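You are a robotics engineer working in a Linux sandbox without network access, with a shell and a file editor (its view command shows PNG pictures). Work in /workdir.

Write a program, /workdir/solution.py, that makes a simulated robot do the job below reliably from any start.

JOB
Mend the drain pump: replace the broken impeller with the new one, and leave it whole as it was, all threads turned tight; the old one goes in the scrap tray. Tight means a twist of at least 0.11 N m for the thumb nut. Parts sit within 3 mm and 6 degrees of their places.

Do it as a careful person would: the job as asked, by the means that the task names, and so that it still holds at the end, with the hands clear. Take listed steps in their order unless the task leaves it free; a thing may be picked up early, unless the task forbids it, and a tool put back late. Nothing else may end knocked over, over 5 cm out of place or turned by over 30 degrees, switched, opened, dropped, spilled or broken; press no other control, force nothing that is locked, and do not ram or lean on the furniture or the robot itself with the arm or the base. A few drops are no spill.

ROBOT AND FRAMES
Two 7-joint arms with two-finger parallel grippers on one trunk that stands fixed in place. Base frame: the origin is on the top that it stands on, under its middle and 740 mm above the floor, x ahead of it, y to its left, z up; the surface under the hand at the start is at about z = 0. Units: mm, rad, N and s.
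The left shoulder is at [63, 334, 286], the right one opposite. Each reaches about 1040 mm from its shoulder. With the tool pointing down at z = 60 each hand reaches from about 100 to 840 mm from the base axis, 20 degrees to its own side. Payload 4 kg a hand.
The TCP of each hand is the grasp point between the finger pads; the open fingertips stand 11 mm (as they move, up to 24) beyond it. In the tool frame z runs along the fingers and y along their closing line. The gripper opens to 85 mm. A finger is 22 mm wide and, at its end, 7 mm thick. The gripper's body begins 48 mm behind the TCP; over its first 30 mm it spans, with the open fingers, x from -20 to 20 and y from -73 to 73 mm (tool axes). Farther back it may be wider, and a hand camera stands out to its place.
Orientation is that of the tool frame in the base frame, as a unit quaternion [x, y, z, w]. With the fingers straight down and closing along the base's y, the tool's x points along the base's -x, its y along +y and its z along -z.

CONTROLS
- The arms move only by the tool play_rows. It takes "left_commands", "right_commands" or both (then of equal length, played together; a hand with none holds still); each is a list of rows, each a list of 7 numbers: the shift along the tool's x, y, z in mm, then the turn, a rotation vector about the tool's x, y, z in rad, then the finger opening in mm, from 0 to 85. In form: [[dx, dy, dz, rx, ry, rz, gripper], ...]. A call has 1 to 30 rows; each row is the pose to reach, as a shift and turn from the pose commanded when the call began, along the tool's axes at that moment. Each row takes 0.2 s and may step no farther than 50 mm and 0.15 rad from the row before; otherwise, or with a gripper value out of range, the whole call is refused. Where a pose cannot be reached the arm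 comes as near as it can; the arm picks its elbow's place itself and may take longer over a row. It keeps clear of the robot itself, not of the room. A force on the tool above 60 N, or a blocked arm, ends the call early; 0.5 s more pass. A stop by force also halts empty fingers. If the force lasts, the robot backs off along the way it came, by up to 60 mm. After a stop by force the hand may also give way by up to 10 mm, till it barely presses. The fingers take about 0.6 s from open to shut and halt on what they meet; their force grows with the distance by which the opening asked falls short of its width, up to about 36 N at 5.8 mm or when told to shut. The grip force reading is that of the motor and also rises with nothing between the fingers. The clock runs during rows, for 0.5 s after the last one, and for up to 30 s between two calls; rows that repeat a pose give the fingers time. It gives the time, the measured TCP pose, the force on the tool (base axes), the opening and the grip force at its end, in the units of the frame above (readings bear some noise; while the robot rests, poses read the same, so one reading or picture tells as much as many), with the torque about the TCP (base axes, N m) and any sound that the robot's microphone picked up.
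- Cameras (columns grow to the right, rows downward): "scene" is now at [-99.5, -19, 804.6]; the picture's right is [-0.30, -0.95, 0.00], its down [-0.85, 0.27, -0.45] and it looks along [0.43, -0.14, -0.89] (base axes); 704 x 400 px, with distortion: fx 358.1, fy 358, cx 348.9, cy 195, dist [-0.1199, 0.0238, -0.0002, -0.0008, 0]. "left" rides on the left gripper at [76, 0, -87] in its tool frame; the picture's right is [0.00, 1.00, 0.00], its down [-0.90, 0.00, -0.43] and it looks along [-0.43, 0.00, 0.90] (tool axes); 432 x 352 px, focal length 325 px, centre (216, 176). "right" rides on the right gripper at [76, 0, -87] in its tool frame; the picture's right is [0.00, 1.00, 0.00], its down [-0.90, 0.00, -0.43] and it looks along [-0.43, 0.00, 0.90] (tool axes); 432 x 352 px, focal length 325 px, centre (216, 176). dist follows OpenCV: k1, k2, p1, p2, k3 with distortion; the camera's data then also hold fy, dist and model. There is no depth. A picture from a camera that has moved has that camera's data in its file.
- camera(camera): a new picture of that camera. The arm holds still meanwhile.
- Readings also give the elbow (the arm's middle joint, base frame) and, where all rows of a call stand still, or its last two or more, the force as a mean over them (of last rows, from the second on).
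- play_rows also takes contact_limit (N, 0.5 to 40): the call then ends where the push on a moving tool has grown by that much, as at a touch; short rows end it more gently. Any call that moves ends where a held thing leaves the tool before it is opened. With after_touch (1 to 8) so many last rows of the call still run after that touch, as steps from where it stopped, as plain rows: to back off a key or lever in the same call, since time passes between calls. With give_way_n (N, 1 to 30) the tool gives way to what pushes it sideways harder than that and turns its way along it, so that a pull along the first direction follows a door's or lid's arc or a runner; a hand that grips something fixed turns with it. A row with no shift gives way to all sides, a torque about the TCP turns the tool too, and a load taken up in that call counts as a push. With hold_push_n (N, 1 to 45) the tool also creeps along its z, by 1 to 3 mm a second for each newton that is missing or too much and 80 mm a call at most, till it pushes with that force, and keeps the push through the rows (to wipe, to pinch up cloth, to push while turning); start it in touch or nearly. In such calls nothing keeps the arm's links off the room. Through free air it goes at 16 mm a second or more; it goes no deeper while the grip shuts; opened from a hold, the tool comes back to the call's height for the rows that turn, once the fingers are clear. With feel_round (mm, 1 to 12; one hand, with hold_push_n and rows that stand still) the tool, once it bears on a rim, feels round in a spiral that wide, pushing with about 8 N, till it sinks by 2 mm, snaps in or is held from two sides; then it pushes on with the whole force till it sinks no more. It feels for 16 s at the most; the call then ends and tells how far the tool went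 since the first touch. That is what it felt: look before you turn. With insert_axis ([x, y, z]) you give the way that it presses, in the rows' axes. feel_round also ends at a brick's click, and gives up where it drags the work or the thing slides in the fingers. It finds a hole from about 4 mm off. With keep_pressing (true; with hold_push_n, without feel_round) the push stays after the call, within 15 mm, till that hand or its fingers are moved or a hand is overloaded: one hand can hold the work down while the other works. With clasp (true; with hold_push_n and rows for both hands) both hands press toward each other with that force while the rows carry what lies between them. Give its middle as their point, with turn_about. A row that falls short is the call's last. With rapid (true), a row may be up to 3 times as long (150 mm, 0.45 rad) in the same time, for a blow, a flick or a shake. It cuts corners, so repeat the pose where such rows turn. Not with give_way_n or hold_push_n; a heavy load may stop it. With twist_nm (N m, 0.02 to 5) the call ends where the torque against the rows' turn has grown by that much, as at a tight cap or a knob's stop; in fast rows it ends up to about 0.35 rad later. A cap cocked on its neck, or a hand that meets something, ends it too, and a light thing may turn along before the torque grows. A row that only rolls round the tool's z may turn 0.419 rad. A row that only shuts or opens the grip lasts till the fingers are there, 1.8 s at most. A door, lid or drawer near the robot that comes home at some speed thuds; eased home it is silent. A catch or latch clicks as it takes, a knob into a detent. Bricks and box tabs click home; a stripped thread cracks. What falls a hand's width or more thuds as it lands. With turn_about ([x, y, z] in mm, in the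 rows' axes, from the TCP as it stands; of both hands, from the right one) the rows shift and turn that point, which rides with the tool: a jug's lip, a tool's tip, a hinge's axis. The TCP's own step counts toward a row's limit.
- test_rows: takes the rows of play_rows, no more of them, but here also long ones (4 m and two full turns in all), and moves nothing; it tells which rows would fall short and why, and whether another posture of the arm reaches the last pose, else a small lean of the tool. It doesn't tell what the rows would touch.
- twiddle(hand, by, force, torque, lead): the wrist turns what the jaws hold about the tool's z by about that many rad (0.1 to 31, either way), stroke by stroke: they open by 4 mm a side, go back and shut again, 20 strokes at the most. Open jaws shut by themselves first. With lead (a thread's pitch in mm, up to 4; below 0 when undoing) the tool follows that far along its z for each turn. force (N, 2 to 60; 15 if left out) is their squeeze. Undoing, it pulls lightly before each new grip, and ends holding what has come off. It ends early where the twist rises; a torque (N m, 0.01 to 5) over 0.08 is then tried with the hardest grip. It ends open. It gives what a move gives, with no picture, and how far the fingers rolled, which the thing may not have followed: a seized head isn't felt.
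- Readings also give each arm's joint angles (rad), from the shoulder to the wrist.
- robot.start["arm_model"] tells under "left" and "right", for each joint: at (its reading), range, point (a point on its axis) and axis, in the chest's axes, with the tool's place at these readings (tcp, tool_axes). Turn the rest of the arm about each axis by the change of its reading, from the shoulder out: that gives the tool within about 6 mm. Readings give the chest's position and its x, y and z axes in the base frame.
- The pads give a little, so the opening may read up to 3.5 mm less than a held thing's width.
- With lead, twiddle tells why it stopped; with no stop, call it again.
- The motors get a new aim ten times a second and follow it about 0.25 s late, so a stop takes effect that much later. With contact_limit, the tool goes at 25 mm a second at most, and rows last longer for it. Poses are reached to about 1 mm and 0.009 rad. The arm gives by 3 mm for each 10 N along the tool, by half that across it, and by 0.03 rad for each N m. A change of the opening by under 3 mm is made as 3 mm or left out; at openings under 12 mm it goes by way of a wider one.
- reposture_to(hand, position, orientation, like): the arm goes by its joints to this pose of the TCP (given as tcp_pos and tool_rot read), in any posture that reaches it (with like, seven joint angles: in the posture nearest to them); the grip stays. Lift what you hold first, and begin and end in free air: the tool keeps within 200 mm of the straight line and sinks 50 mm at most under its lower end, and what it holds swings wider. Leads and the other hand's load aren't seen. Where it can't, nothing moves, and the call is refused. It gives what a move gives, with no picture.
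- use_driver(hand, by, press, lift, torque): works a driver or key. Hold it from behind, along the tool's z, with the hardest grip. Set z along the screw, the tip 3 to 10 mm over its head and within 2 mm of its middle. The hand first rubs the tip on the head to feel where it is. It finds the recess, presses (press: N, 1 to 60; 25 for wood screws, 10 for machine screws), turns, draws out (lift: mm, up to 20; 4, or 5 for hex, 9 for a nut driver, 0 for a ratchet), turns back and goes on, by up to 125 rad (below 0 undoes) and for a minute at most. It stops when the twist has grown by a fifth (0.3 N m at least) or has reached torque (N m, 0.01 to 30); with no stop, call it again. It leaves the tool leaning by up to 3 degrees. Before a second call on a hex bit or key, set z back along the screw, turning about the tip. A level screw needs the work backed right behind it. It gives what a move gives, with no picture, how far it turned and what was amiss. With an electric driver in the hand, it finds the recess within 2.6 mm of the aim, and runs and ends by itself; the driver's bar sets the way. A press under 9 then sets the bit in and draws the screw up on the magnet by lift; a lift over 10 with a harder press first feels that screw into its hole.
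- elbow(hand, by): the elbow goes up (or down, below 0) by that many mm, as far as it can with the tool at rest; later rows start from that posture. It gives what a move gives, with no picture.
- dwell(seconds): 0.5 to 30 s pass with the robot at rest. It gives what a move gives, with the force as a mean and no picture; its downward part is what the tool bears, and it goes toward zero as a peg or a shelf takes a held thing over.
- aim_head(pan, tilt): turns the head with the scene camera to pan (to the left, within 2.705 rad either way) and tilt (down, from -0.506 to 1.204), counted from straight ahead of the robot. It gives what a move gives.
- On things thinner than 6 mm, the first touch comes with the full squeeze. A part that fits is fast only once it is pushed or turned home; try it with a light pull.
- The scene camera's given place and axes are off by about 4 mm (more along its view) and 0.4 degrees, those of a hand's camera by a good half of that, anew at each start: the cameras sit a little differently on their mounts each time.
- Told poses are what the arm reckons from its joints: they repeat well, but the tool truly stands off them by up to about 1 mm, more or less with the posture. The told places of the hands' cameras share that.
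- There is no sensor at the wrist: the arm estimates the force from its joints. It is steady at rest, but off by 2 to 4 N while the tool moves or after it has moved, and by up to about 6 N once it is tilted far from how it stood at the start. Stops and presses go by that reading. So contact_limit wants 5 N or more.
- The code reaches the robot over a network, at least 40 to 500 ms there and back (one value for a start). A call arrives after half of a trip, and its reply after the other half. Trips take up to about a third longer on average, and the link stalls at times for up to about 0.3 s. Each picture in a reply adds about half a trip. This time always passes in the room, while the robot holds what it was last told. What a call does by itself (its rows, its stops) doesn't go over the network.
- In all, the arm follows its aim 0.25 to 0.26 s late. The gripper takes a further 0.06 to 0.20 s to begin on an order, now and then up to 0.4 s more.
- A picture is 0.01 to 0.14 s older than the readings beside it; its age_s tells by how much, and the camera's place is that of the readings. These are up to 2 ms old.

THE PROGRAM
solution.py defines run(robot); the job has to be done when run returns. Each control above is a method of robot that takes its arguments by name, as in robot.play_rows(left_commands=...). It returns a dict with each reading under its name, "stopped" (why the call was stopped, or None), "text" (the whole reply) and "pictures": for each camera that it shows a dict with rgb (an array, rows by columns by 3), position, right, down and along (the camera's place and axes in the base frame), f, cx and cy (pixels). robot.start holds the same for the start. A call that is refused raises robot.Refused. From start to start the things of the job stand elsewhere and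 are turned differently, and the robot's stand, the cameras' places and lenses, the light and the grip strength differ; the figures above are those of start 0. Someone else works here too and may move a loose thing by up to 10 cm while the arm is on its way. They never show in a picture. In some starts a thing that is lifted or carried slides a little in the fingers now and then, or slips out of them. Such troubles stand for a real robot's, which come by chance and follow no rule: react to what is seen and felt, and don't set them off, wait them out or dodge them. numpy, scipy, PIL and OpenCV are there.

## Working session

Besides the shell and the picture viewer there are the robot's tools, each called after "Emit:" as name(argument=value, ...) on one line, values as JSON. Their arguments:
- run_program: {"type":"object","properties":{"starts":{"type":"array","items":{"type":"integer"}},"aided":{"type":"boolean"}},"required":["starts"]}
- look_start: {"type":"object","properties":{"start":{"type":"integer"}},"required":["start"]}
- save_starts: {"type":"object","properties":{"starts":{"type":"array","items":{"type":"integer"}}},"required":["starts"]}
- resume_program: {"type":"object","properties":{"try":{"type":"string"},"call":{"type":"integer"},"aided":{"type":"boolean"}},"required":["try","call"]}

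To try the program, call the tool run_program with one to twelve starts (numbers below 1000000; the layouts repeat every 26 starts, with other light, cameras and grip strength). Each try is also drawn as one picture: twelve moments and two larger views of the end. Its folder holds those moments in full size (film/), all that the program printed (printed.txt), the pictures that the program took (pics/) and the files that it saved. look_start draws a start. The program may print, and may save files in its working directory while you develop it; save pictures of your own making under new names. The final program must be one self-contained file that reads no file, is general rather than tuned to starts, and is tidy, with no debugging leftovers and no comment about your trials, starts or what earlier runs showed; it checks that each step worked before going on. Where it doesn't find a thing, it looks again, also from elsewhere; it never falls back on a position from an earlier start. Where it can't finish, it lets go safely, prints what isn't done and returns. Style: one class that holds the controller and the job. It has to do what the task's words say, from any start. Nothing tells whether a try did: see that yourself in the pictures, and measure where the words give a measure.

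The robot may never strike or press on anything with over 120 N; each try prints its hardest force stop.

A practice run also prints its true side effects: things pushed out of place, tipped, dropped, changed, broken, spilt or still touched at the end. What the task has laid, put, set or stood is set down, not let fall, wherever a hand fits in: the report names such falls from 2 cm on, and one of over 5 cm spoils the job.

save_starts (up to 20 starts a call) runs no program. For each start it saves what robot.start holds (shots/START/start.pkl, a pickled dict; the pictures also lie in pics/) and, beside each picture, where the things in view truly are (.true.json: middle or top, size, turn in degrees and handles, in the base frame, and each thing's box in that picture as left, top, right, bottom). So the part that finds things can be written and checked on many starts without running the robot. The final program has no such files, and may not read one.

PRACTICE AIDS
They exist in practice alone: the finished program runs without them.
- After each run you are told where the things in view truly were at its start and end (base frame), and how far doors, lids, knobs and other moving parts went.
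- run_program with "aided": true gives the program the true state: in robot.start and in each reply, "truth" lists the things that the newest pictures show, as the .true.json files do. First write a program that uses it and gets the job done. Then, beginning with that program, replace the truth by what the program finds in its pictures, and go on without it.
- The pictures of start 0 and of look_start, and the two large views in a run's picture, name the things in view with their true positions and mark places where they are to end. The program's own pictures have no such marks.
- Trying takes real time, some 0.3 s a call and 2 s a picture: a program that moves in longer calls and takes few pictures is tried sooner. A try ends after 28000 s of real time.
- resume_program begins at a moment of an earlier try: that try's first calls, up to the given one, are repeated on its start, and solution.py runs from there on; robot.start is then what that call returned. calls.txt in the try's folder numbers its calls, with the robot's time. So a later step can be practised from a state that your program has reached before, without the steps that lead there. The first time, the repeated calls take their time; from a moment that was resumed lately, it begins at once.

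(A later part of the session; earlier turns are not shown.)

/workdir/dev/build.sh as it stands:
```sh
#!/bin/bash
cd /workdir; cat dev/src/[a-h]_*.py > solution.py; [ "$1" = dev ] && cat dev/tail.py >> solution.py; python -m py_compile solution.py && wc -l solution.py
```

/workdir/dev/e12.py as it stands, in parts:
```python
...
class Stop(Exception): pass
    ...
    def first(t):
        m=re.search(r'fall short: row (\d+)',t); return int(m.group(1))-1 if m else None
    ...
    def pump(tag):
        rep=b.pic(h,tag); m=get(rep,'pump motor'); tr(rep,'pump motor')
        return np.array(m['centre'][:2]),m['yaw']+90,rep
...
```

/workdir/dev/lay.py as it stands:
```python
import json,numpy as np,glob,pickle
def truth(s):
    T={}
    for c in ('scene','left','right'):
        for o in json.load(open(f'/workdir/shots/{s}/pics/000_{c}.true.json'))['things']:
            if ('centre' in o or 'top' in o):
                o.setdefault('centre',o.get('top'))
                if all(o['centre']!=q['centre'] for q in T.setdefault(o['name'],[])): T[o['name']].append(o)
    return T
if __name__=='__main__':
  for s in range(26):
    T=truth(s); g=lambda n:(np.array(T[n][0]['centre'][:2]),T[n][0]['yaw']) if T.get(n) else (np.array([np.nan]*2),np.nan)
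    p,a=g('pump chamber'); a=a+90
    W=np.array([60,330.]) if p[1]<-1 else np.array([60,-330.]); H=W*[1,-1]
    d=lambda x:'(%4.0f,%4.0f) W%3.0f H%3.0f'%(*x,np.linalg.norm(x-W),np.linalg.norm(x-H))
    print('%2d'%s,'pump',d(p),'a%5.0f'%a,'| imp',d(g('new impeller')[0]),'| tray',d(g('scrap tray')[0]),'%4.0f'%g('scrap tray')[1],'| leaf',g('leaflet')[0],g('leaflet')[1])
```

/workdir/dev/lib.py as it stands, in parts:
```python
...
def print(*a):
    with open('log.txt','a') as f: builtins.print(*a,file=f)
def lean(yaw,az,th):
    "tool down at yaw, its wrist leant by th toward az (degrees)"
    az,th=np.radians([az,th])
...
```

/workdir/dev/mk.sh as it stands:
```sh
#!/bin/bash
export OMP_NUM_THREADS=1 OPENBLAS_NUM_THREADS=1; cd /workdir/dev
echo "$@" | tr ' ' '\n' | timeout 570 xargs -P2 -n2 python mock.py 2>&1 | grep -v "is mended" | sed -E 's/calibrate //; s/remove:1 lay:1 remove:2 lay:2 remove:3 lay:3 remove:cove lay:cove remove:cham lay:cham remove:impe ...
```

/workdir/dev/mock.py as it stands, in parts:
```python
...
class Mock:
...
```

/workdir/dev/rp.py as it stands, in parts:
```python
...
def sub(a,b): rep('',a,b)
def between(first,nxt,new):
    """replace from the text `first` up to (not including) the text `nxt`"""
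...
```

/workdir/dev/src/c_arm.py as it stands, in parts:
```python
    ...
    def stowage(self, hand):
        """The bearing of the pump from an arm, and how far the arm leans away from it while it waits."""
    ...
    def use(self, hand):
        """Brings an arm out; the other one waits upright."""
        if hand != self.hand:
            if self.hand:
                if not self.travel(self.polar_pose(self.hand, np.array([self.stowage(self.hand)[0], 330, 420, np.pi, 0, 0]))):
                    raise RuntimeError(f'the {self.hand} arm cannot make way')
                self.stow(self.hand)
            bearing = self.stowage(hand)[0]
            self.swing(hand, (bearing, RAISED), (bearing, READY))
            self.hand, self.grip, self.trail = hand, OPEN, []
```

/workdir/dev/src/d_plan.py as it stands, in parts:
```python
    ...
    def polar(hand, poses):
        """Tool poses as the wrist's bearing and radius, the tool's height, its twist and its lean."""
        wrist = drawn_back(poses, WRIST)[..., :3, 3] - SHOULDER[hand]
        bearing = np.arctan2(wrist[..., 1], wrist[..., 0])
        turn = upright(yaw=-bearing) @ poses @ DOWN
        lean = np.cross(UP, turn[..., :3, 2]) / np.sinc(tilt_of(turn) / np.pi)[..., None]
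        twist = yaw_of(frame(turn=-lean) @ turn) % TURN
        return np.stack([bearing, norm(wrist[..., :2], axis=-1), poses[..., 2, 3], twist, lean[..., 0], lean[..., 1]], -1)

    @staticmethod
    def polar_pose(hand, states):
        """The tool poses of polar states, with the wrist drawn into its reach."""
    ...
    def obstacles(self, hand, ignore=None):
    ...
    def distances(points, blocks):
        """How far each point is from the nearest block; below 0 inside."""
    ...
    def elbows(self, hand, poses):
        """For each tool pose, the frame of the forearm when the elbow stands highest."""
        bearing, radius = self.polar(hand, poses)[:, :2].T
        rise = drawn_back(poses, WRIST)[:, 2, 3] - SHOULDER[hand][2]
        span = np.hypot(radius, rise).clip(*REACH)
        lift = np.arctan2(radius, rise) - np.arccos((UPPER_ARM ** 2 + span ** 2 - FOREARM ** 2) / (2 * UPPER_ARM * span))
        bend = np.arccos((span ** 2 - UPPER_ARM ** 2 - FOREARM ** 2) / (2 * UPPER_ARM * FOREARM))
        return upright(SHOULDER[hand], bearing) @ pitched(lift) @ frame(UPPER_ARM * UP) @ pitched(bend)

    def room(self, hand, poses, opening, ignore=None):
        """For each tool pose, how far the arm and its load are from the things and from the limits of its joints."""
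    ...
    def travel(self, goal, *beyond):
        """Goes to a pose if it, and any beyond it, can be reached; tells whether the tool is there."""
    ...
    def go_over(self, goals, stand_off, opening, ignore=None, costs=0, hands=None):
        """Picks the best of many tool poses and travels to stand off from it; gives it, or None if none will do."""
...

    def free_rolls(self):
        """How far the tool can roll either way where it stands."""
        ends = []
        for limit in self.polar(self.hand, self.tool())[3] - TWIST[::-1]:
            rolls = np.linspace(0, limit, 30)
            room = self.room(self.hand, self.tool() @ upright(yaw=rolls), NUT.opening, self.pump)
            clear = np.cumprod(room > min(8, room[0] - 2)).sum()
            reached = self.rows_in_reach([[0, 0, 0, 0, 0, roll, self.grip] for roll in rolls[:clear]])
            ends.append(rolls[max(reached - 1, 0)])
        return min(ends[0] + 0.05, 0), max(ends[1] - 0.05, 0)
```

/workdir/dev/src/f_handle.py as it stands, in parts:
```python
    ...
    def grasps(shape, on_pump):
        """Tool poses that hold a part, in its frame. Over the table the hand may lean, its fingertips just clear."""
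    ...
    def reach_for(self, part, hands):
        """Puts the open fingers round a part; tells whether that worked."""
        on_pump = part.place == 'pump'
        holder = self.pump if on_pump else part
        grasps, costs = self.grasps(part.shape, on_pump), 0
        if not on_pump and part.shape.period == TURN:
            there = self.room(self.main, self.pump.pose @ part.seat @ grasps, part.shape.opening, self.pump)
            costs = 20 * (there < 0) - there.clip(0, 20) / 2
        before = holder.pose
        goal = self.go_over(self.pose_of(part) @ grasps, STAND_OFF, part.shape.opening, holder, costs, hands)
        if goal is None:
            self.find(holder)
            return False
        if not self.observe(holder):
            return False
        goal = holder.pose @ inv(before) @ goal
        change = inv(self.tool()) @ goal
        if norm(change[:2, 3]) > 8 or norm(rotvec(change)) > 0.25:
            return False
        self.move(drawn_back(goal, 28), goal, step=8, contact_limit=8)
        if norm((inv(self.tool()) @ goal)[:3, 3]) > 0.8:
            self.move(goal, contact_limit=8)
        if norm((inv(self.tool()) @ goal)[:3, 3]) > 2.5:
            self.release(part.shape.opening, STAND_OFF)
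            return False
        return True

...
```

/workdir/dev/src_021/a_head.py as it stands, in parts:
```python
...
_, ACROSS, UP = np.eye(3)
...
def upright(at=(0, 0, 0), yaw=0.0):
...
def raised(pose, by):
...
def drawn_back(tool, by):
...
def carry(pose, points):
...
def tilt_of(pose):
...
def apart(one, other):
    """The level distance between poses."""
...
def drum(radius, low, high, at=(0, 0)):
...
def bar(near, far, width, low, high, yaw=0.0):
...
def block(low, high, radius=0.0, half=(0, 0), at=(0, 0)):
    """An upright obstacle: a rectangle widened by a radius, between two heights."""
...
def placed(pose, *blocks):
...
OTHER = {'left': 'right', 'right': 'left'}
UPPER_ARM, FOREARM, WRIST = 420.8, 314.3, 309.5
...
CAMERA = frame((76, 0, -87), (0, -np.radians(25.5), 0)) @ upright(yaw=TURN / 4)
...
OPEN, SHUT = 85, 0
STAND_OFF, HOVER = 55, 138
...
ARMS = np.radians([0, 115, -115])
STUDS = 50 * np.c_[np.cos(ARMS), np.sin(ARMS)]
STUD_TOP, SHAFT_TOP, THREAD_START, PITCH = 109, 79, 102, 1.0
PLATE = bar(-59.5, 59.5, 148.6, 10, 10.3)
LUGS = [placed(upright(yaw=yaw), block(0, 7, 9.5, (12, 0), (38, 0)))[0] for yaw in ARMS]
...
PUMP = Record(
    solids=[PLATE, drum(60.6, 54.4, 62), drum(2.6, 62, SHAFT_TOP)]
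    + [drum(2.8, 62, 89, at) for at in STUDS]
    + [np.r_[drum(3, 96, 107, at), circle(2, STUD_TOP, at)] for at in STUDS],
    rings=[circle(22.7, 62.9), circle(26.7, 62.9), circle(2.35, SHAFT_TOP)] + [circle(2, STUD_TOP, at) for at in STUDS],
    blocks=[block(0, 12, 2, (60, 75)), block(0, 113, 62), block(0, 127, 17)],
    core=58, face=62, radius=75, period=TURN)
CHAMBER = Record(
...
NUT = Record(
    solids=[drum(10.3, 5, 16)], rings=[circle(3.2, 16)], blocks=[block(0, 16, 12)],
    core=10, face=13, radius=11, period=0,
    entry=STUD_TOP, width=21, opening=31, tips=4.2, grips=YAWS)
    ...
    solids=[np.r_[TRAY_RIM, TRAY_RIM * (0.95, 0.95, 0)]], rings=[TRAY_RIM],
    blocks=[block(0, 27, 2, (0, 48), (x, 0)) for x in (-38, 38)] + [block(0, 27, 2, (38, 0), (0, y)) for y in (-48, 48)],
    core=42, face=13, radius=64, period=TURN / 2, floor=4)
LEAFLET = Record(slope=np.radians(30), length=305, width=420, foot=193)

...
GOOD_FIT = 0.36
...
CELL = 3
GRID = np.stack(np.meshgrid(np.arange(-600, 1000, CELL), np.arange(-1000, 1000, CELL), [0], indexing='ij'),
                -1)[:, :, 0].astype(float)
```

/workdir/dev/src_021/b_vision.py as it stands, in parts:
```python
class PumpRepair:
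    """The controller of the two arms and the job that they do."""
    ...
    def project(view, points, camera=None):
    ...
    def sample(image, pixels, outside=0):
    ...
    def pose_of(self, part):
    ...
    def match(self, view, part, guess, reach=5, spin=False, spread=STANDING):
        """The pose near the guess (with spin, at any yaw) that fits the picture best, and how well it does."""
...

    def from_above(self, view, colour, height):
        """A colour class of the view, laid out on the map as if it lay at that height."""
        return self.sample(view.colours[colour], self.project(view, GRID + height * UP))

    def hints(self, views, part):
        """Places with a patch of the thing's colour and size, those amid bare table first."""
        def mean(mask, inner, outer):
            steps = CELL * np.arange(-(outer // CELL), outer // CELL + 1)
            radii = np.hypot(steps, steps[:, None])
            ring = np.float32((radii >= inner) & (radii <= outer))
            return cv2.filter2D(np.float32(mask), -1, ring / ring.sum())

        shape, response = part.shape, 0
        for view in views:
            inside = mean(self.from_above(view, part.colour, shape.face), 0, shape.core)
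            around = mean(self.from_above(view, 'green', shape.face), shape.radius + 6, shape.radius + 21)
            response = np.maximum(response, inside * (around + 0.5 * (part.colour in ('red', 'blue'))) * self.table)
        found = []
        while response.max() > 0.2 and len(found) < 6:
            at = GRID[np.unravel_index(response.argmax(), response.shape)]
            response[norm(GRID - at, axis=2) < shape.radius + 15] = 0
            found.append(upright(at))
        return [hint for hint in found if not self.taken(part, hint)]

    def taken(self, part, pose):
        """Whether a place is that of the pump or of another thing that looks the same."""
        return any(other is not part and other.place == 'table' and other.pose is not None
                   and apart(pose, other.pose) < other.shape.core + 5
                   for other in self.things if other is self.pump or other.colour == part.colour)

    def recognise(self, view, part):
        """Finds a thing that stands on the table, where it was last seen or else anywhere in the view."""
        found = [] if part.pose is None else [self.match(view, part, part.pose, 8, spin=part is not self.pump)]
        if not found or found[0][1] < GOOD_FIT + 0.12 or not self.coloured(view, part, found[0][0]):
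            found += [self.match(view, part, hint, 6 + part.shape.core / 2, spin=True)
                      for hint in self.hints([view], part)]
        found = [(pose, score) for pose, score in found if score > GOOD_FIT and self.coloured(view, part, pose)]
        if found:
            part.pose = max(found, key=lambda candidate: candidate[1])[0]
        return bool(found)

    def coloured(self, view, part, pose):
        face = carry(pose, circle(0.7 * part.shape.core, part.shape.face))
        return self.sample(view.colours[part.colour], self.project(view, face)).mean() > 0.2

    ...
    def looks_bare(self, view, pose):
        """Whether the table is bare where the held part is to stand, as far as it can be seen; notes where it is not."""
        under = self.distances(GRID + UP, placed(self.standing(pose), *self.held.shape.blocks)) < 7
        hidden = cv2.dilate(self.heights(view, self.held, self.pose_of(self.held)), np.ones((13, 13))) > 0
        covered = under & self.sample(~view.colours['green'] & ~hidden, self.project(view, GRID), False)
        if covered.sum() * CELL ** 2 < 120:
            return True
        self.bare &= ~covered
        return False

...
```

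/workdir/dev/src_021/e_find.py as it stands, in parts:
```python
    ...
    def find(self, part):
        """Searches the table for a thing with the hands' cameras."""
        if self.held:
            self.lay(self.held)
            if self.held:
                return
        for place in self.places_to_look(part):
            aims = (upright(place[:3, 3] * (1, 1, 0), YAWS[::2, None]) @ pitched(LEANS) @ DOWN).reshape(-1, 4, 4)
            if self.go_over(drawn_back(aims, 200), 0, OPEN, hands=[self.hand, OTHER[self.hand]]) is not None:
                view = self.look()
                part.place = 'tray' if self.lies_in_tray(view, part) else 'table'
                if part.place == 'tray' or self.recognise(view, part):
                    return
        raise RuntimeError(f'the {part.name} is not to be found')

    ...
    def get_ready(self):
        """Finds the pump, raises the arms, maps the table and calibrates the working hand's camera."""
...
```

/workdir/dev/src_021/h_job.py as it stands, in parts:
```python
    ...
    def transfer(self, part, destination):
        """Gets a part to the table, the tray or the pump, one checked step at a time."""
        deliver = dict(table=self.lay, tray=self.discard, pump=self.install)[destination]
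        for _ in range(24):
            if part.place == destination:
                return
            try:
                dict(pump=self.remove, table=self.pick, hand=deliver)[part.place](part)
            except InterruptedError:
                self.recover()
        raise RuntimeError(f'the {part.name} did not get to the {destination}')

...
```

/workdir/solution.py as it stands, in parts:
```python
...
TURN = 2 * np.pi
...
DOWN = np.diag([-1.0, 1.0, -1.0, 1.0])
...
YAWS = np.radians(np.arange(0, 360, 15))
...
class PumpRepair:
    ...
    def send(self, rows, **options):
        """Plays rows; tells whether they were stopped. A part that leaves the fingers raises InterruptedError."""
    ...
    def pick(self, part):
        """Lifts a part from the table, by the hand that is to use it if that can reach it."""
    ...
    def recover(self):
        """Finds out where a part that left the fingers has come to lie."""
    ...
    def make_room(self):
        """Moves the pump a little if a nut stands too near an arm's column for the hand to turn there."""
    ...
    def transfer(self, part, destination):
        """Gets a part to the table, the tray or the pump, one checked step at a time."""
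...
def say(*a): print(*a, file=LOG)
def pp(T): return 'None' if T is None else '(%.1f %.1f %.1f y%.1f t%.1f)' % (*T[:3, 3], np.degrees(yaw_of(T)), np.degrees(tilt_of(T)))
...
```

View /workdir/runs/024_start30/film.png

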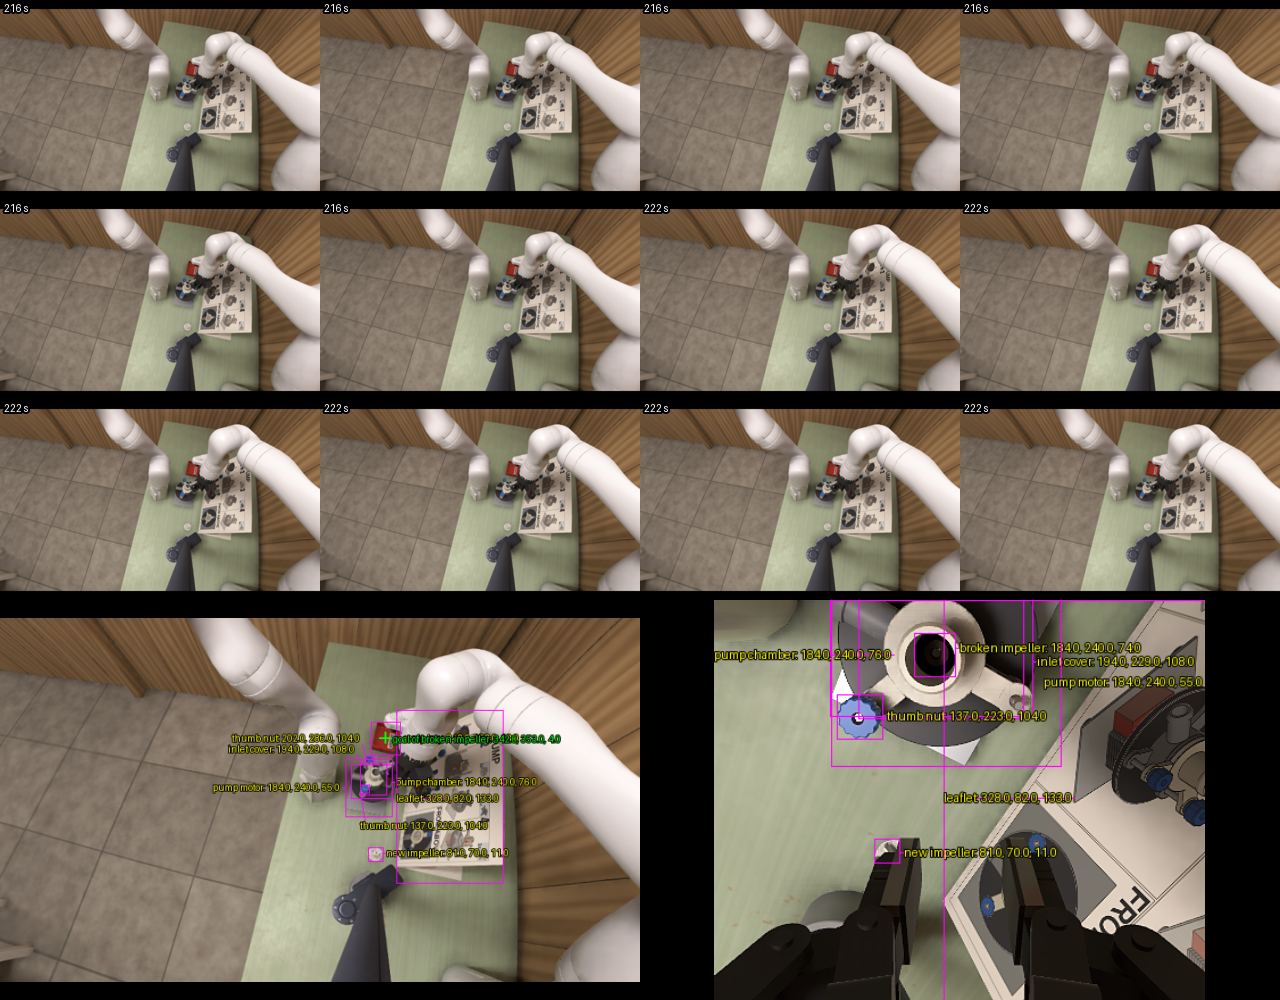

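```bash
cd /workdir/dev; cp -r src src_022; python - <<'E'
from rp import *
sub('''STUD_TOP, SHAFT_TOP, THREAD_START, PITCH = 109, 79, 102, 1.0
''','''PLATE_TOP, MOTOR_TOP, SHAFT_TOP, STUD_TOP = 10, 62, 79, 109
THREAD_START, PITCH = 102, 1.0
''')
sub('''PLATE = bar(-59.5, 59.5, 148.6, 10, 10.3)''','''PLATE = bar(-59.5, 59.5, 148.6, PLATE_TOP, PLATE_TOP + 0.3)''')
sub('''    solids=[PLATE, drum(60.6, 54.4, 62), drum(2.6, 62, SHAFT_TOP)]
    + [drum(2.8, 62, 89, at) for at in STUDS]''','''    solids=[PLATE, drum(60.6, 54.4, MOTOR_TOP), drum(2.6, MOTOR_TOP, SHAFT_TOP)]
    + [drum(2.8, MOTOR_TOP, 89, at) for at in STUDS]''')
sub('''    blocks=[block(0, 12, 2, (60, 75)), block(0, 113, 62), block(0, 127, 17)],
''','''    blocks=[block(0, PLATE_TOP, 2, (60, 75)), block(0, MOTOR_TOP, 61), block(0, 96, 27), block(0, 127, 17),
            block(0, 87, 10, (13, 0), (-38, 0))] + [block(0, 113, 11, at=at) for at in STUDS]
    + [placed(upright(yaw=yaw), block(0, 96, 8, (12, 0), (38, 0)))[0] for yaw in ARMS],
''')
sub('''    blocks=[block(0, 27, 2, (0, 48), (x, 0)) for x in (-38, 38)] + [block(0, 27, 2, (38, 0), (0, y)) for y in (-48, 48)],
''','''    blocks=[block(0, 27, 2, (0, 48), (x, 0)) for x in (-38, 38)]
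    + [block(0, 27, 2, (38, 0), (0, y)) for y in (-48, 48)],
''')
between('''    def from_above(self''','''    def coloured(''','''    def from_above(self, view, colour, height):
        """A colour class of the view, laid out on the map as if it lay at that height."""
        return self.sample(view.colours[colour], self.project(view, GRID + np.multiply.outer(height, UP)))

    def floors(self, part, points):
        """How high a thing would stand at these places: a nut may have fallen on the pump's motor or plate."""
        if part.shape is not NUT:
            return np.zeros(points.shape[:-1])
        x, y, _ = np.moveaxis(abs(carry(inv(self.pump.pose), points)), -1, 0)
        return np.select([np.hypot(x, y) < 63, (x < 65) & (y < 80)], [MOTOR_TOP, PLATE_TOP])

    def grounded(self, part, pose):
        return raised(pose, self.floors(part, pose[None, :3, 3])[0] - pose[2, 3])

    def hints(self, views, part):
        """Places with a patch of the thing's colour and size, those amid bare table first."""
        def mean(mask, inner, outer):
            steps = CELL * np.arange(-(outer // CELL), outer // CELL + 1)
            radii = np.hypot(steps, steps[:, None])
            ring = np.float32((radii >= inner) & (radii <= outer))
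            return cv2.filter2D(np.float32(mask), -1, ring / ring.sum())

        shape, faces, response = part.shape, self.floors(part, GRID) + part.shape.face, 0
        for view in views:
            inside = mean(self.from_above(view, part.colour, faces), 0, shape.core)
            around = mean(self.from_above(view, 'green', faces), shape.radius + 6, shape.radius + 21)
            response = np.maximum(response, inside * (around + 0.5 * (part.colour in ('red', 'blue'))) * self.table)
        found = []
        while response.max() > 0.2 and len(found) < 9:
            at = GRID[np.unravel_index(response.argmax(), response.shape)]
            response[norm(GRID - at, axis=2) < shape.radius + 15] = 0
            found.append(self.grounded(part, upright(at)))
        return [hint for hint in found if not self.taken(part, hint)]

    def taken(self, part, pose):
        """Whether a place is that of a fixture, of the pump or of another thing that looks the same."""
        rivals = [other for other in self.things if other is not part and other.place == 'table'
                  and (other.colour == part.colour or other is self.pump and part.shape is not NUT)]
        return self.distances(pose[:3, 3] + UP, self.fixtures) < 0 or any(
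            other.pose is not None and apart(pose, other.pose) < other.shape.core + 5 for other in rivals)

    def recognise(self, view, part):
        """Finds a thing that stands free, where it was last seen or else anywhere in the view."""
        found = []
        if part.pose is not None:
            found.append(self.match(view, part, self.grounded(part, part.pose), 8, spin=part is not self.pump))
        if not found or found[0][1] < GOOD_FIT + 0.12 or not self.coloured(view, part, found[0][0]):
            found += [self.match(view, part, hint, 6 + part.shape.core / 2, spin=True)
                      for hint in self.hints([view], part)]
        found = [(pose, score) for pose, score in found if score > GOOD_FIT and self.coloured(view, part, pose)]
        if found:
            part.pose = max(found, key=lambda candidate: candidate[1])[0]
        return bool(found)

''')
sub('''"""Whether the table is bare where the held part is to stand, as far as it can be seen; notes where it is not."""''','''"""Whether the table looks bare where the held part is to stand; notes where it does not."""''')
sub('''                if not self.travel(self.polar_pose(self.hand, np.array([self.stowage(self.hand)[0], 330, 420, np.pi, 0, 0]))):
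''','''                aloft = np.array([self.stowage(self.hand)[0], 330, 420, np.pi, 0, 0])
                if not self.travel(self.polar_pose(self.hand, aloft)):
''')
sub('''        return np.stack([bearing, norm(wrist[..., :2], axis=-1), poses[..., 2, 3], twist, lean[..., 0], lean[..., 1]], -1)
''','''        radius = norm(wrist[..., :2], axis=-1)
        return np.stack([bearing, radius, poses[..., 2, 3], twist, lean[..., 0], lean[..., 1]], -1)
''')
sub('''        lift = np.arctan2(radius, rise) - np.arccos((UPPER_ARM ** 2 + span ** 2 - FOREARM ** 2) / (2 * UPPER_ARM * span))
        bend = np.arccos((span ** 2 - UPPER_ARM ** 2 - FOREARM ** 2) / (2 * UPPER_ARM * FOREARM))
''','''        bend = np.arccos((span ** 2 - UPPER_ARM ** 2 - FOREARM ** 2) / (2 * UPPER_ARM * FOREARM))
        lift = np.arctan2(radius, rise) - np.arctan2(FOREARM * np.sin(bend), UPPER_ARM + FOREARM * np.cos(bend))
''')
sub('''    def free_rolls(self):''','''    def shade(self, goals):
        """Costs for tool poses whose camera would have the pump in its way."""
        return 0.2 * (120 - apart(goals @ CAMERA, self.pump.pose)).clip(0)

    def free_rolls(self):''')
sub('''            if self.go_over(drawn_back(aims, 200), 0, OPEN, hands=[self.hand, OTHER[self.hand]]) is not None:
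''','''            goals = drawn_back(aims, 200)
            if self.go_over(goals, 0, OPEN, None, self.shade(goals), [self.hand, OTHER[self.hand]]) is not None:
''')
sub('''        grasps, costs = self.grasps(part.shape, on_pump), 0
''','''        grasps = self.grasps(part.shape, on_pump)
        goals = self.pose_of(part) @ grasps
        costs = 0 if on_pump else self.shade(goals)
''')
sub('''            costs = 20 * (there < 0) - there.clip(0, 20) / 2
''','''            costs += 20 * (there < 0) - there.clip(0, 20) / 2
''')
sub('''self.go_over(self.pose_of(part) @ grasps, STAND_OFF''','''self.go_over(goals, STAND_OFF''')
sub('''            if part.place == destination:
                return
''','''            astray = part.pose is not None and part.pose[2, 3] > PLATE_TOP / 2
            if part.place == destination and not astray:
                return
''')
E
./build.sh; awk 'length>120{print FILENAME":"FNR": "length}' src/*.py
cat > t18.py <<'E'
from tv import *
import mock
for s in map(int,sys.argv[1:]):
    m=mock.Mock(s); j=PumpRepair(m); j.get_ready(); n=j.nuts[0]; n.place='table'
    G=j.grasps(NUT,False); rows=[]
    for y in range(100,-101,-5):
        r=''
        for x in range(-100,101,5):
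            P=j.grounded(n,j.pump.pose@upright((x,y,0))); n.pose=P
            d=j.distances(P[:3,3]+8*UP,j.obstacles(j.main,n))
            if d<9.5: r+='##'; continue
            g=P@G; room=np.minimum(j.room(j.main,g,31,n),j.room(j.main,drawn_back(g,55),31,n))
            ok=room>=0
            r+='. ' if not ok.any() else ('o ' if tilt_of(g[ok]).min()<.05 else '/ ')
        rows.append(r)
    print(s,j.main); print('\n'.join(rows))
E
python t18.py 4
```

```text
1292 solution.py
4 right
/ / o o o o o o o o o o o o / / / / o o o o o o o o o o o o o o o o o o o o o o / 
o o o o o o o o o o o . . . / / / / / / / o o o o o o o o o o o o o o o o o o o / 
o o o o o o o o o o . . . . . . / / / / / / / o o o o o o o o o o o o o o o o o / 
o o o o o o o ######################################################o o o o o o / 
o o o o o o ##########################################################o o o o o / 
/ o o o o o ##########################################################o o o o o / 
/ / o o o o ##########################################################o o o o o / 
/ / / o o o ##########################################################o o o o o / 
/ / . . o o ##########################################################o o o o o . 
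/ / . . o . ##########################################################/ o o o o . 
/ . . . . . ##########################################################/ o o o o . 
. / . . . . ##########################################################/ / o o o . 
. . . . . . ##########################################################/ / / o o . 
. . . . . . ##########################################################/ / / / o . 
. . . . . . ##########################################################/ / / / / . 
. . . . . . ##########################################################/ / / / / . 
. . . . . . ##########################################################/ / / / / ##
##. . . . . ##########################################################/ / / / / ##
##. . . . . ##########################################################/ / / / . ##
####. . . . ##########################################################/ / / / . ##
####. . . . ##########################################################/ / / / . ##
######. . . ##########################################################/ / / / . ##
######. . . ##########################################################/ / / / . ##
######. . . ##########################################################/ / / / / ##
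######. . . ##########################################################/ / / / / ##
######. . . ##########################################################/ / / / / ##
######. . . ##########################################################/ / / / / ##
######. . . ##########################################################/ / / / o ##
######. . . ##########################################################/ / / o o ##
######. . . ##########################################################/ / o o o ##
####. . . . ##########################################################/ o o o o ##
####. . . . ##########################################################/ o o o o ##
##. . . . . ##########################################################o o o o o ##
. . . . . . ##########################################################o o o o o ##
. . / . . . ##########################################################o o o o o ##
. / / . . . ##########################################################o o o o o ##
/ / / / / . ##########################################################o o o o o ##
/ / / / / . / ######################################################o o o o o o ##
/ / / / / / / / o o / / / / / / / / / / / / / / / / / / / / / o o o o o o o o o ##
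/ / / / / / / o o o o / / / / / / / / / / o o o o o o o o o o o o o o o o o o o ##
/ / / / / / / o o o o o o o / / / / o o o o o o o o o o o o o o o o o o o o o o ##
```

```bash
cd /workdir/dev; sed -i 's/P\[:3,3\]+8\*UP/P[:3,3]+11*UP/' t18.py; python t18.py 4 15
```

```text
4 right
/ / o o o o o o o o o o o o / / / / o o o o o o o o o o o o o o o o o o o o o o / 
o o o o o o o o o o o . . . / / / / / / / o o o o o o o o o o o o o o o o o o o / 
o o o o o o o o o o . . . . . . / / / / / / / o o o o o o o o o o o o o o o o o / 
o o o o o o o ######################################################o o o o o o / 
o o o o o o ##o . / / ##. . . / . . . . / / / ##o o o ####o ##o o ####o o o o o / 
/ o o o o o ##. . / / . . . . . . . . . . . / / / o o o o o o o o ####o o o o o / 
/ / o o o o ##. . / . . . . . . . . . ######. / / / o o o o o o o ####o o o o o / 
/ / / o o o ##/ . / . . . . . ######################/ o o o o o o ####o o o o o / 
/ / . . o o ##. / . . . . ############o o o o o ########o o o o o ####o o o o o . 
/ / . . o . ##. . . . . ################o o o o o o o ####. o o o ####/ o o o o . 
/ . . . . . ##/ . . . ##################. / o o o o o o ####/ / / ####/ o o o o . 
. / . . . . ##. . . ####################. . / o o o o o o ####. / ####/ / o o o . 
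. . . . . . ##. . ####o ##################. . / o o o o o o ####/ ####/ / / o o . 
. . . . . . ##. ####. . . ####################. / / o o o o o ########/ / / / o . 
. . . . . . ##. ##. . . . . ######################/ / / o o o o ######/ / / / / . 
. . . . . . ######. . . . . ########################. . . / o o ######/ / / / / . 
. . . . . . ######. . . . . ##########################. . . ##o ######/ / / / / . 
##. . . . . ##########################################################/ / / / / . 
##. . . . . ##########################################################/ / / / . . 
####. . . . ##########################################################/ / / / . . 
####. . . . ##########################################################/ / / / . . 
######. . . ##########################################################/ / / / . . 
######. . . ##########################################################/ / / / . . 
######. . . ##########################################################/ / / / / . 
######. . . ######. . . . . ##########################. . . ##o ######/ / / / / . 
######. . . ######. . . . . ########################. . . / o o ######/ / / / / . 
######. . . ##. ##. . . . . ######################/ / / o o o o ######/ / / / / . 
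######. . . ##. ####. . . ####################. / / o o o o o ########/ / / / o . 
######. . . ##. . ####o ##################. . / o o o o o o ####/ ####/ / / o o . 
######. . . ##. . . ####################. . / o o o o o o ####. / ####/ / o o o . 
####. . . . ##. . . . ##################. / o o o o o o ####/ / / ####/ o o o o . 
####. . . . ##. . . . . ################o o o o o o o ####. / / / ####/ o o o o . 
##. . . . . ####/ . . . . ############o o o o o ########/ / / / o ####o o o o o . 
. . . . . . ##/ / / / / . . . ######################/ / / / / / o ####o o o o o . 
. . / . . . ####/ / / / / / . / / / . ######. / / / / / / / o o o ####o o o o o ##
. / / . . . ##/ / / / / / / / / / / / / / / / / / / / / o o o o o ####o o o o o ##
/ / / / / . ##########################################################o o o o o ##
/ / / / / . / ######################################################o o o o o o ##
/ / / / / / / / o o / / / / / / / / / / / / / / / / / / / / / o o o o o o o o o ##
/ / / / / / / o o o o / / / / / / / / / / o o o o o o o o o o o o o o o o o o o ##
/ / / / / / / o o o o o o o / / / / o o o o o o o o o o o o o o o o o o o o o o ##
15 left
####/ . / / / / / / / o o o / / / / o o o o o o o o o o o o o o o o o ############
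####/ / / . / . . . . / / / / / / / / / / / / o o o / / / / / . . . ##############
####. / . . . . . . . . . / / / / / / / / / / / / / / / / / / . . . ##############
####. . . . . ####################################################################
##. . . . . ######################################################################
##. . . . . ##. . / / / . / / / / / / / / / / / / o o o o o o o o ################
##. . . . . ####. . . . . . . . . . . ######. / / / o o o o o o o ################
. . . . . . ####. . . . . . . ######################/ o o o o o o ################
. . . . . . ##. . . . . . ############o o o o o ########o o o o / ################
. . . . . . ##. . . . . ################o o o o o o o ####. o o / ################
. . . . . . ####. . . ##################. / o o o o o o ####/ / / ################
. . . . . . ##. . . ####################. . / o o o o o o ####. / ################
. . . . . . ####. ####o ##################. . / o o o o o o ####/ ################
/ . . . . . ##. ####. . . ####################. / / o o o o o ####################
/ . . . . . ##. ##. . . . . ######################/ / / o o o o ##################
. . . . . . ######. . . . . ########################. . . / o o ##################
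/ o o . . . ######. . . . . ##########################. . . ##o ##################
o o / . . . ######################################################################
o o / . / . ######################################################################
o o / / / . ######################################################################
o o / / / . ######################################################################
o o / / / . ######################################################################
o o / / / . ######################################################################
o o / / / . ######################################################################
o o o / / / ######. . . . . ##########################. . . ##o ##################
o o o / / / ######/ . . . . ########################. . . / o o ##################
o o o o / / ##/ ##/ . . . . ######################/ / / o o o o ##################
o o o o o / ########. . . ####################. / / o o o o o ####################
o o o o o / ####/ ####o ##################. . / o o o o o o ####. ################
o o o o o / ##/ / . ####################. . / o o o o o o ####. / ################
o o o o o / ##/ / / . ##################. / o o o o o o ####/ / / ################
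o o o o o / ####/ / / . ################o o o o o o o ####. o o o ################
o o o o o o ##/ / / / / . ############o o o o o ########o o o o o ################
o o o o o o ####/ / / / / . . ######################/ o o o o o o o ##############
o o o o o o ##/ / / / / / . . . . . . ######. / / / o o o o o o o ################
o o o o o o ##/ / / / / / / . / / / / / / / / / / o o o o o o o o ################
o o o o o o ##o ####/ ##/ ####/ ################o ########o ######################
o o o o o o o ######################################################. . ##########
o o o o o o o o o o . . . / / / / / / / / / / o o o o o o o o o o / . . ##########
o o o o o o o o o o o / / / / / / / / / / o o o o o o o o o o o o / . . ##########
o o o o o o o o o o o o o o / / / / o o o o o o o o o o o o o o o o o . ##########
```

```bash
cd /workdir/dev; cat > x4.py <<'E'


def experiment(job):
    import os
    rng = np.random.default_rng(int.from_bytes(os.urandom(4), 'big'))
    job.get_ready(); job.make_room(); nut = job.nuts[0]
    job.transfer(nut, 'table'); G = job.grasps(NUT, False); res = []
    for k in range(5):
        try:
            while not job.held: job.pick(nut)
            while True:
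                r, a = rng.uniform(38, 85), rng.uniform(0, TURN)
                P = job.grounded(nut, job.pump.pose @ upright((r * np.cos(a), r * np.sin(a), 0)))
                if job.distances(P[:3, 3] + 11 * UP, job.obstacles(job.main)) < 10.5 or 57 < r < 73: continue
                held, job.held = job.held, None
                ok = (np.minimum(job.room(job.main, P @ G, 31), job.room(job.main, drawn_back(P @ G, 55), 31)) > 2).any()
                job.held = held
                if ok and job.go_over(upright(P[:3, 3] * (1, 1, 0) + 172 * UP, YAWS) @ DOWN, 0, 31) is not None: break
            say('DROP', k, 'r %.0f a %.0f' % (r, np.degrees(a)), pp(P))
            job.held = None; job.send([[0, 0, 0, 0, 0, 0, 30]] * 6); job.held = nut
            job.recover(); z = nut.pose[2, 3] if nut.pose is not None else -1
            job.transfer(nut, 'table')
            if apart(nut.pose, job.pump.pose) < 100: 
                for _ in range(8):
                    if not job.held: job.pick(nut)
                if not job.held: raise RuntimeError('not picked')
                job.transfer(nut, 'table')
            res.append('z%.0f ok' % z); say('RECOVERED', k)
        except InterruptedError:
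            job.recover()
        except RuntimeError as e:
            res.append('r %.0f a %.0f z %.0f: %s' % (r, np.degrees(a), P[2, 3], e)); break
    print(res)
E
./build.sh dev; cat x4.py >> ../solution.py; sed -i 's/^        print(f.The {part.name} slipped from the fingers.*$/        pass/' ../solution.py; python -m py_compile ../solution.py; ./mk.sh 0 4,,1 13,6 7,3,7 2>&1 | cut -c1-250
```

```text
1364 solution.py
0 OK sim 1425 real 53 calls 352 pics 84 minroom 41 lean 0  arcs [254, 254, 132] [] 
    use:left shift_pump:[ 0. 28.] .. discard pick pick install .. shift_pump:[ -0. -28.]
13 OK sim 1443 real 59 calls 364 pics 86 minroom 99 lean 22  arcs [254, 123, 254] ['1074 MOVED thumb nut 1 [ 204.89 -144.95]'] 
    use:left .. discard discard pick pick install lay pick install pick:cham install:cham pick:cove install:cove pick:3 install:3 pick:2 install:2 pick:1 pick:1 pick:1 install:1 shift_pump:[-0.  0.]
The inlet cover slipped from the fingers.
4 OK sim 1446 real 51 calls 360 pics 82 minroom 24 lean 0 ('right', array([315., 260.,  28.]), 787) arcs [254, 188, 127] ['620 SLIP inlet cover'] 
    use:right remove:1 lay:1 remove:2 lay:2 remove:3 lay:3 remove:cove lay:cove recover find:cove remove:cham lay:cham remove discard discard pick install .. shift_pump:[-0. -0.]
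The inlet cover slipped from the fingers.
7 OK sim 1405 real 64 calls 340 pics 82 minroom 43 lean 22  arcs [254, 254, 254] ['644 MOVED new impeller [-43.46  89.23]', '760 SLIP inlet cover'] 
    use:left .. discard discard pick pick pick use:right install lay pick use:left install pick:cham install:cham pick:cove recover find:cove pick:cove install:cove pick:3 install:3 pick:2 install:2 pick:1 install:1 shift_pump:[ 0. -0.]
```

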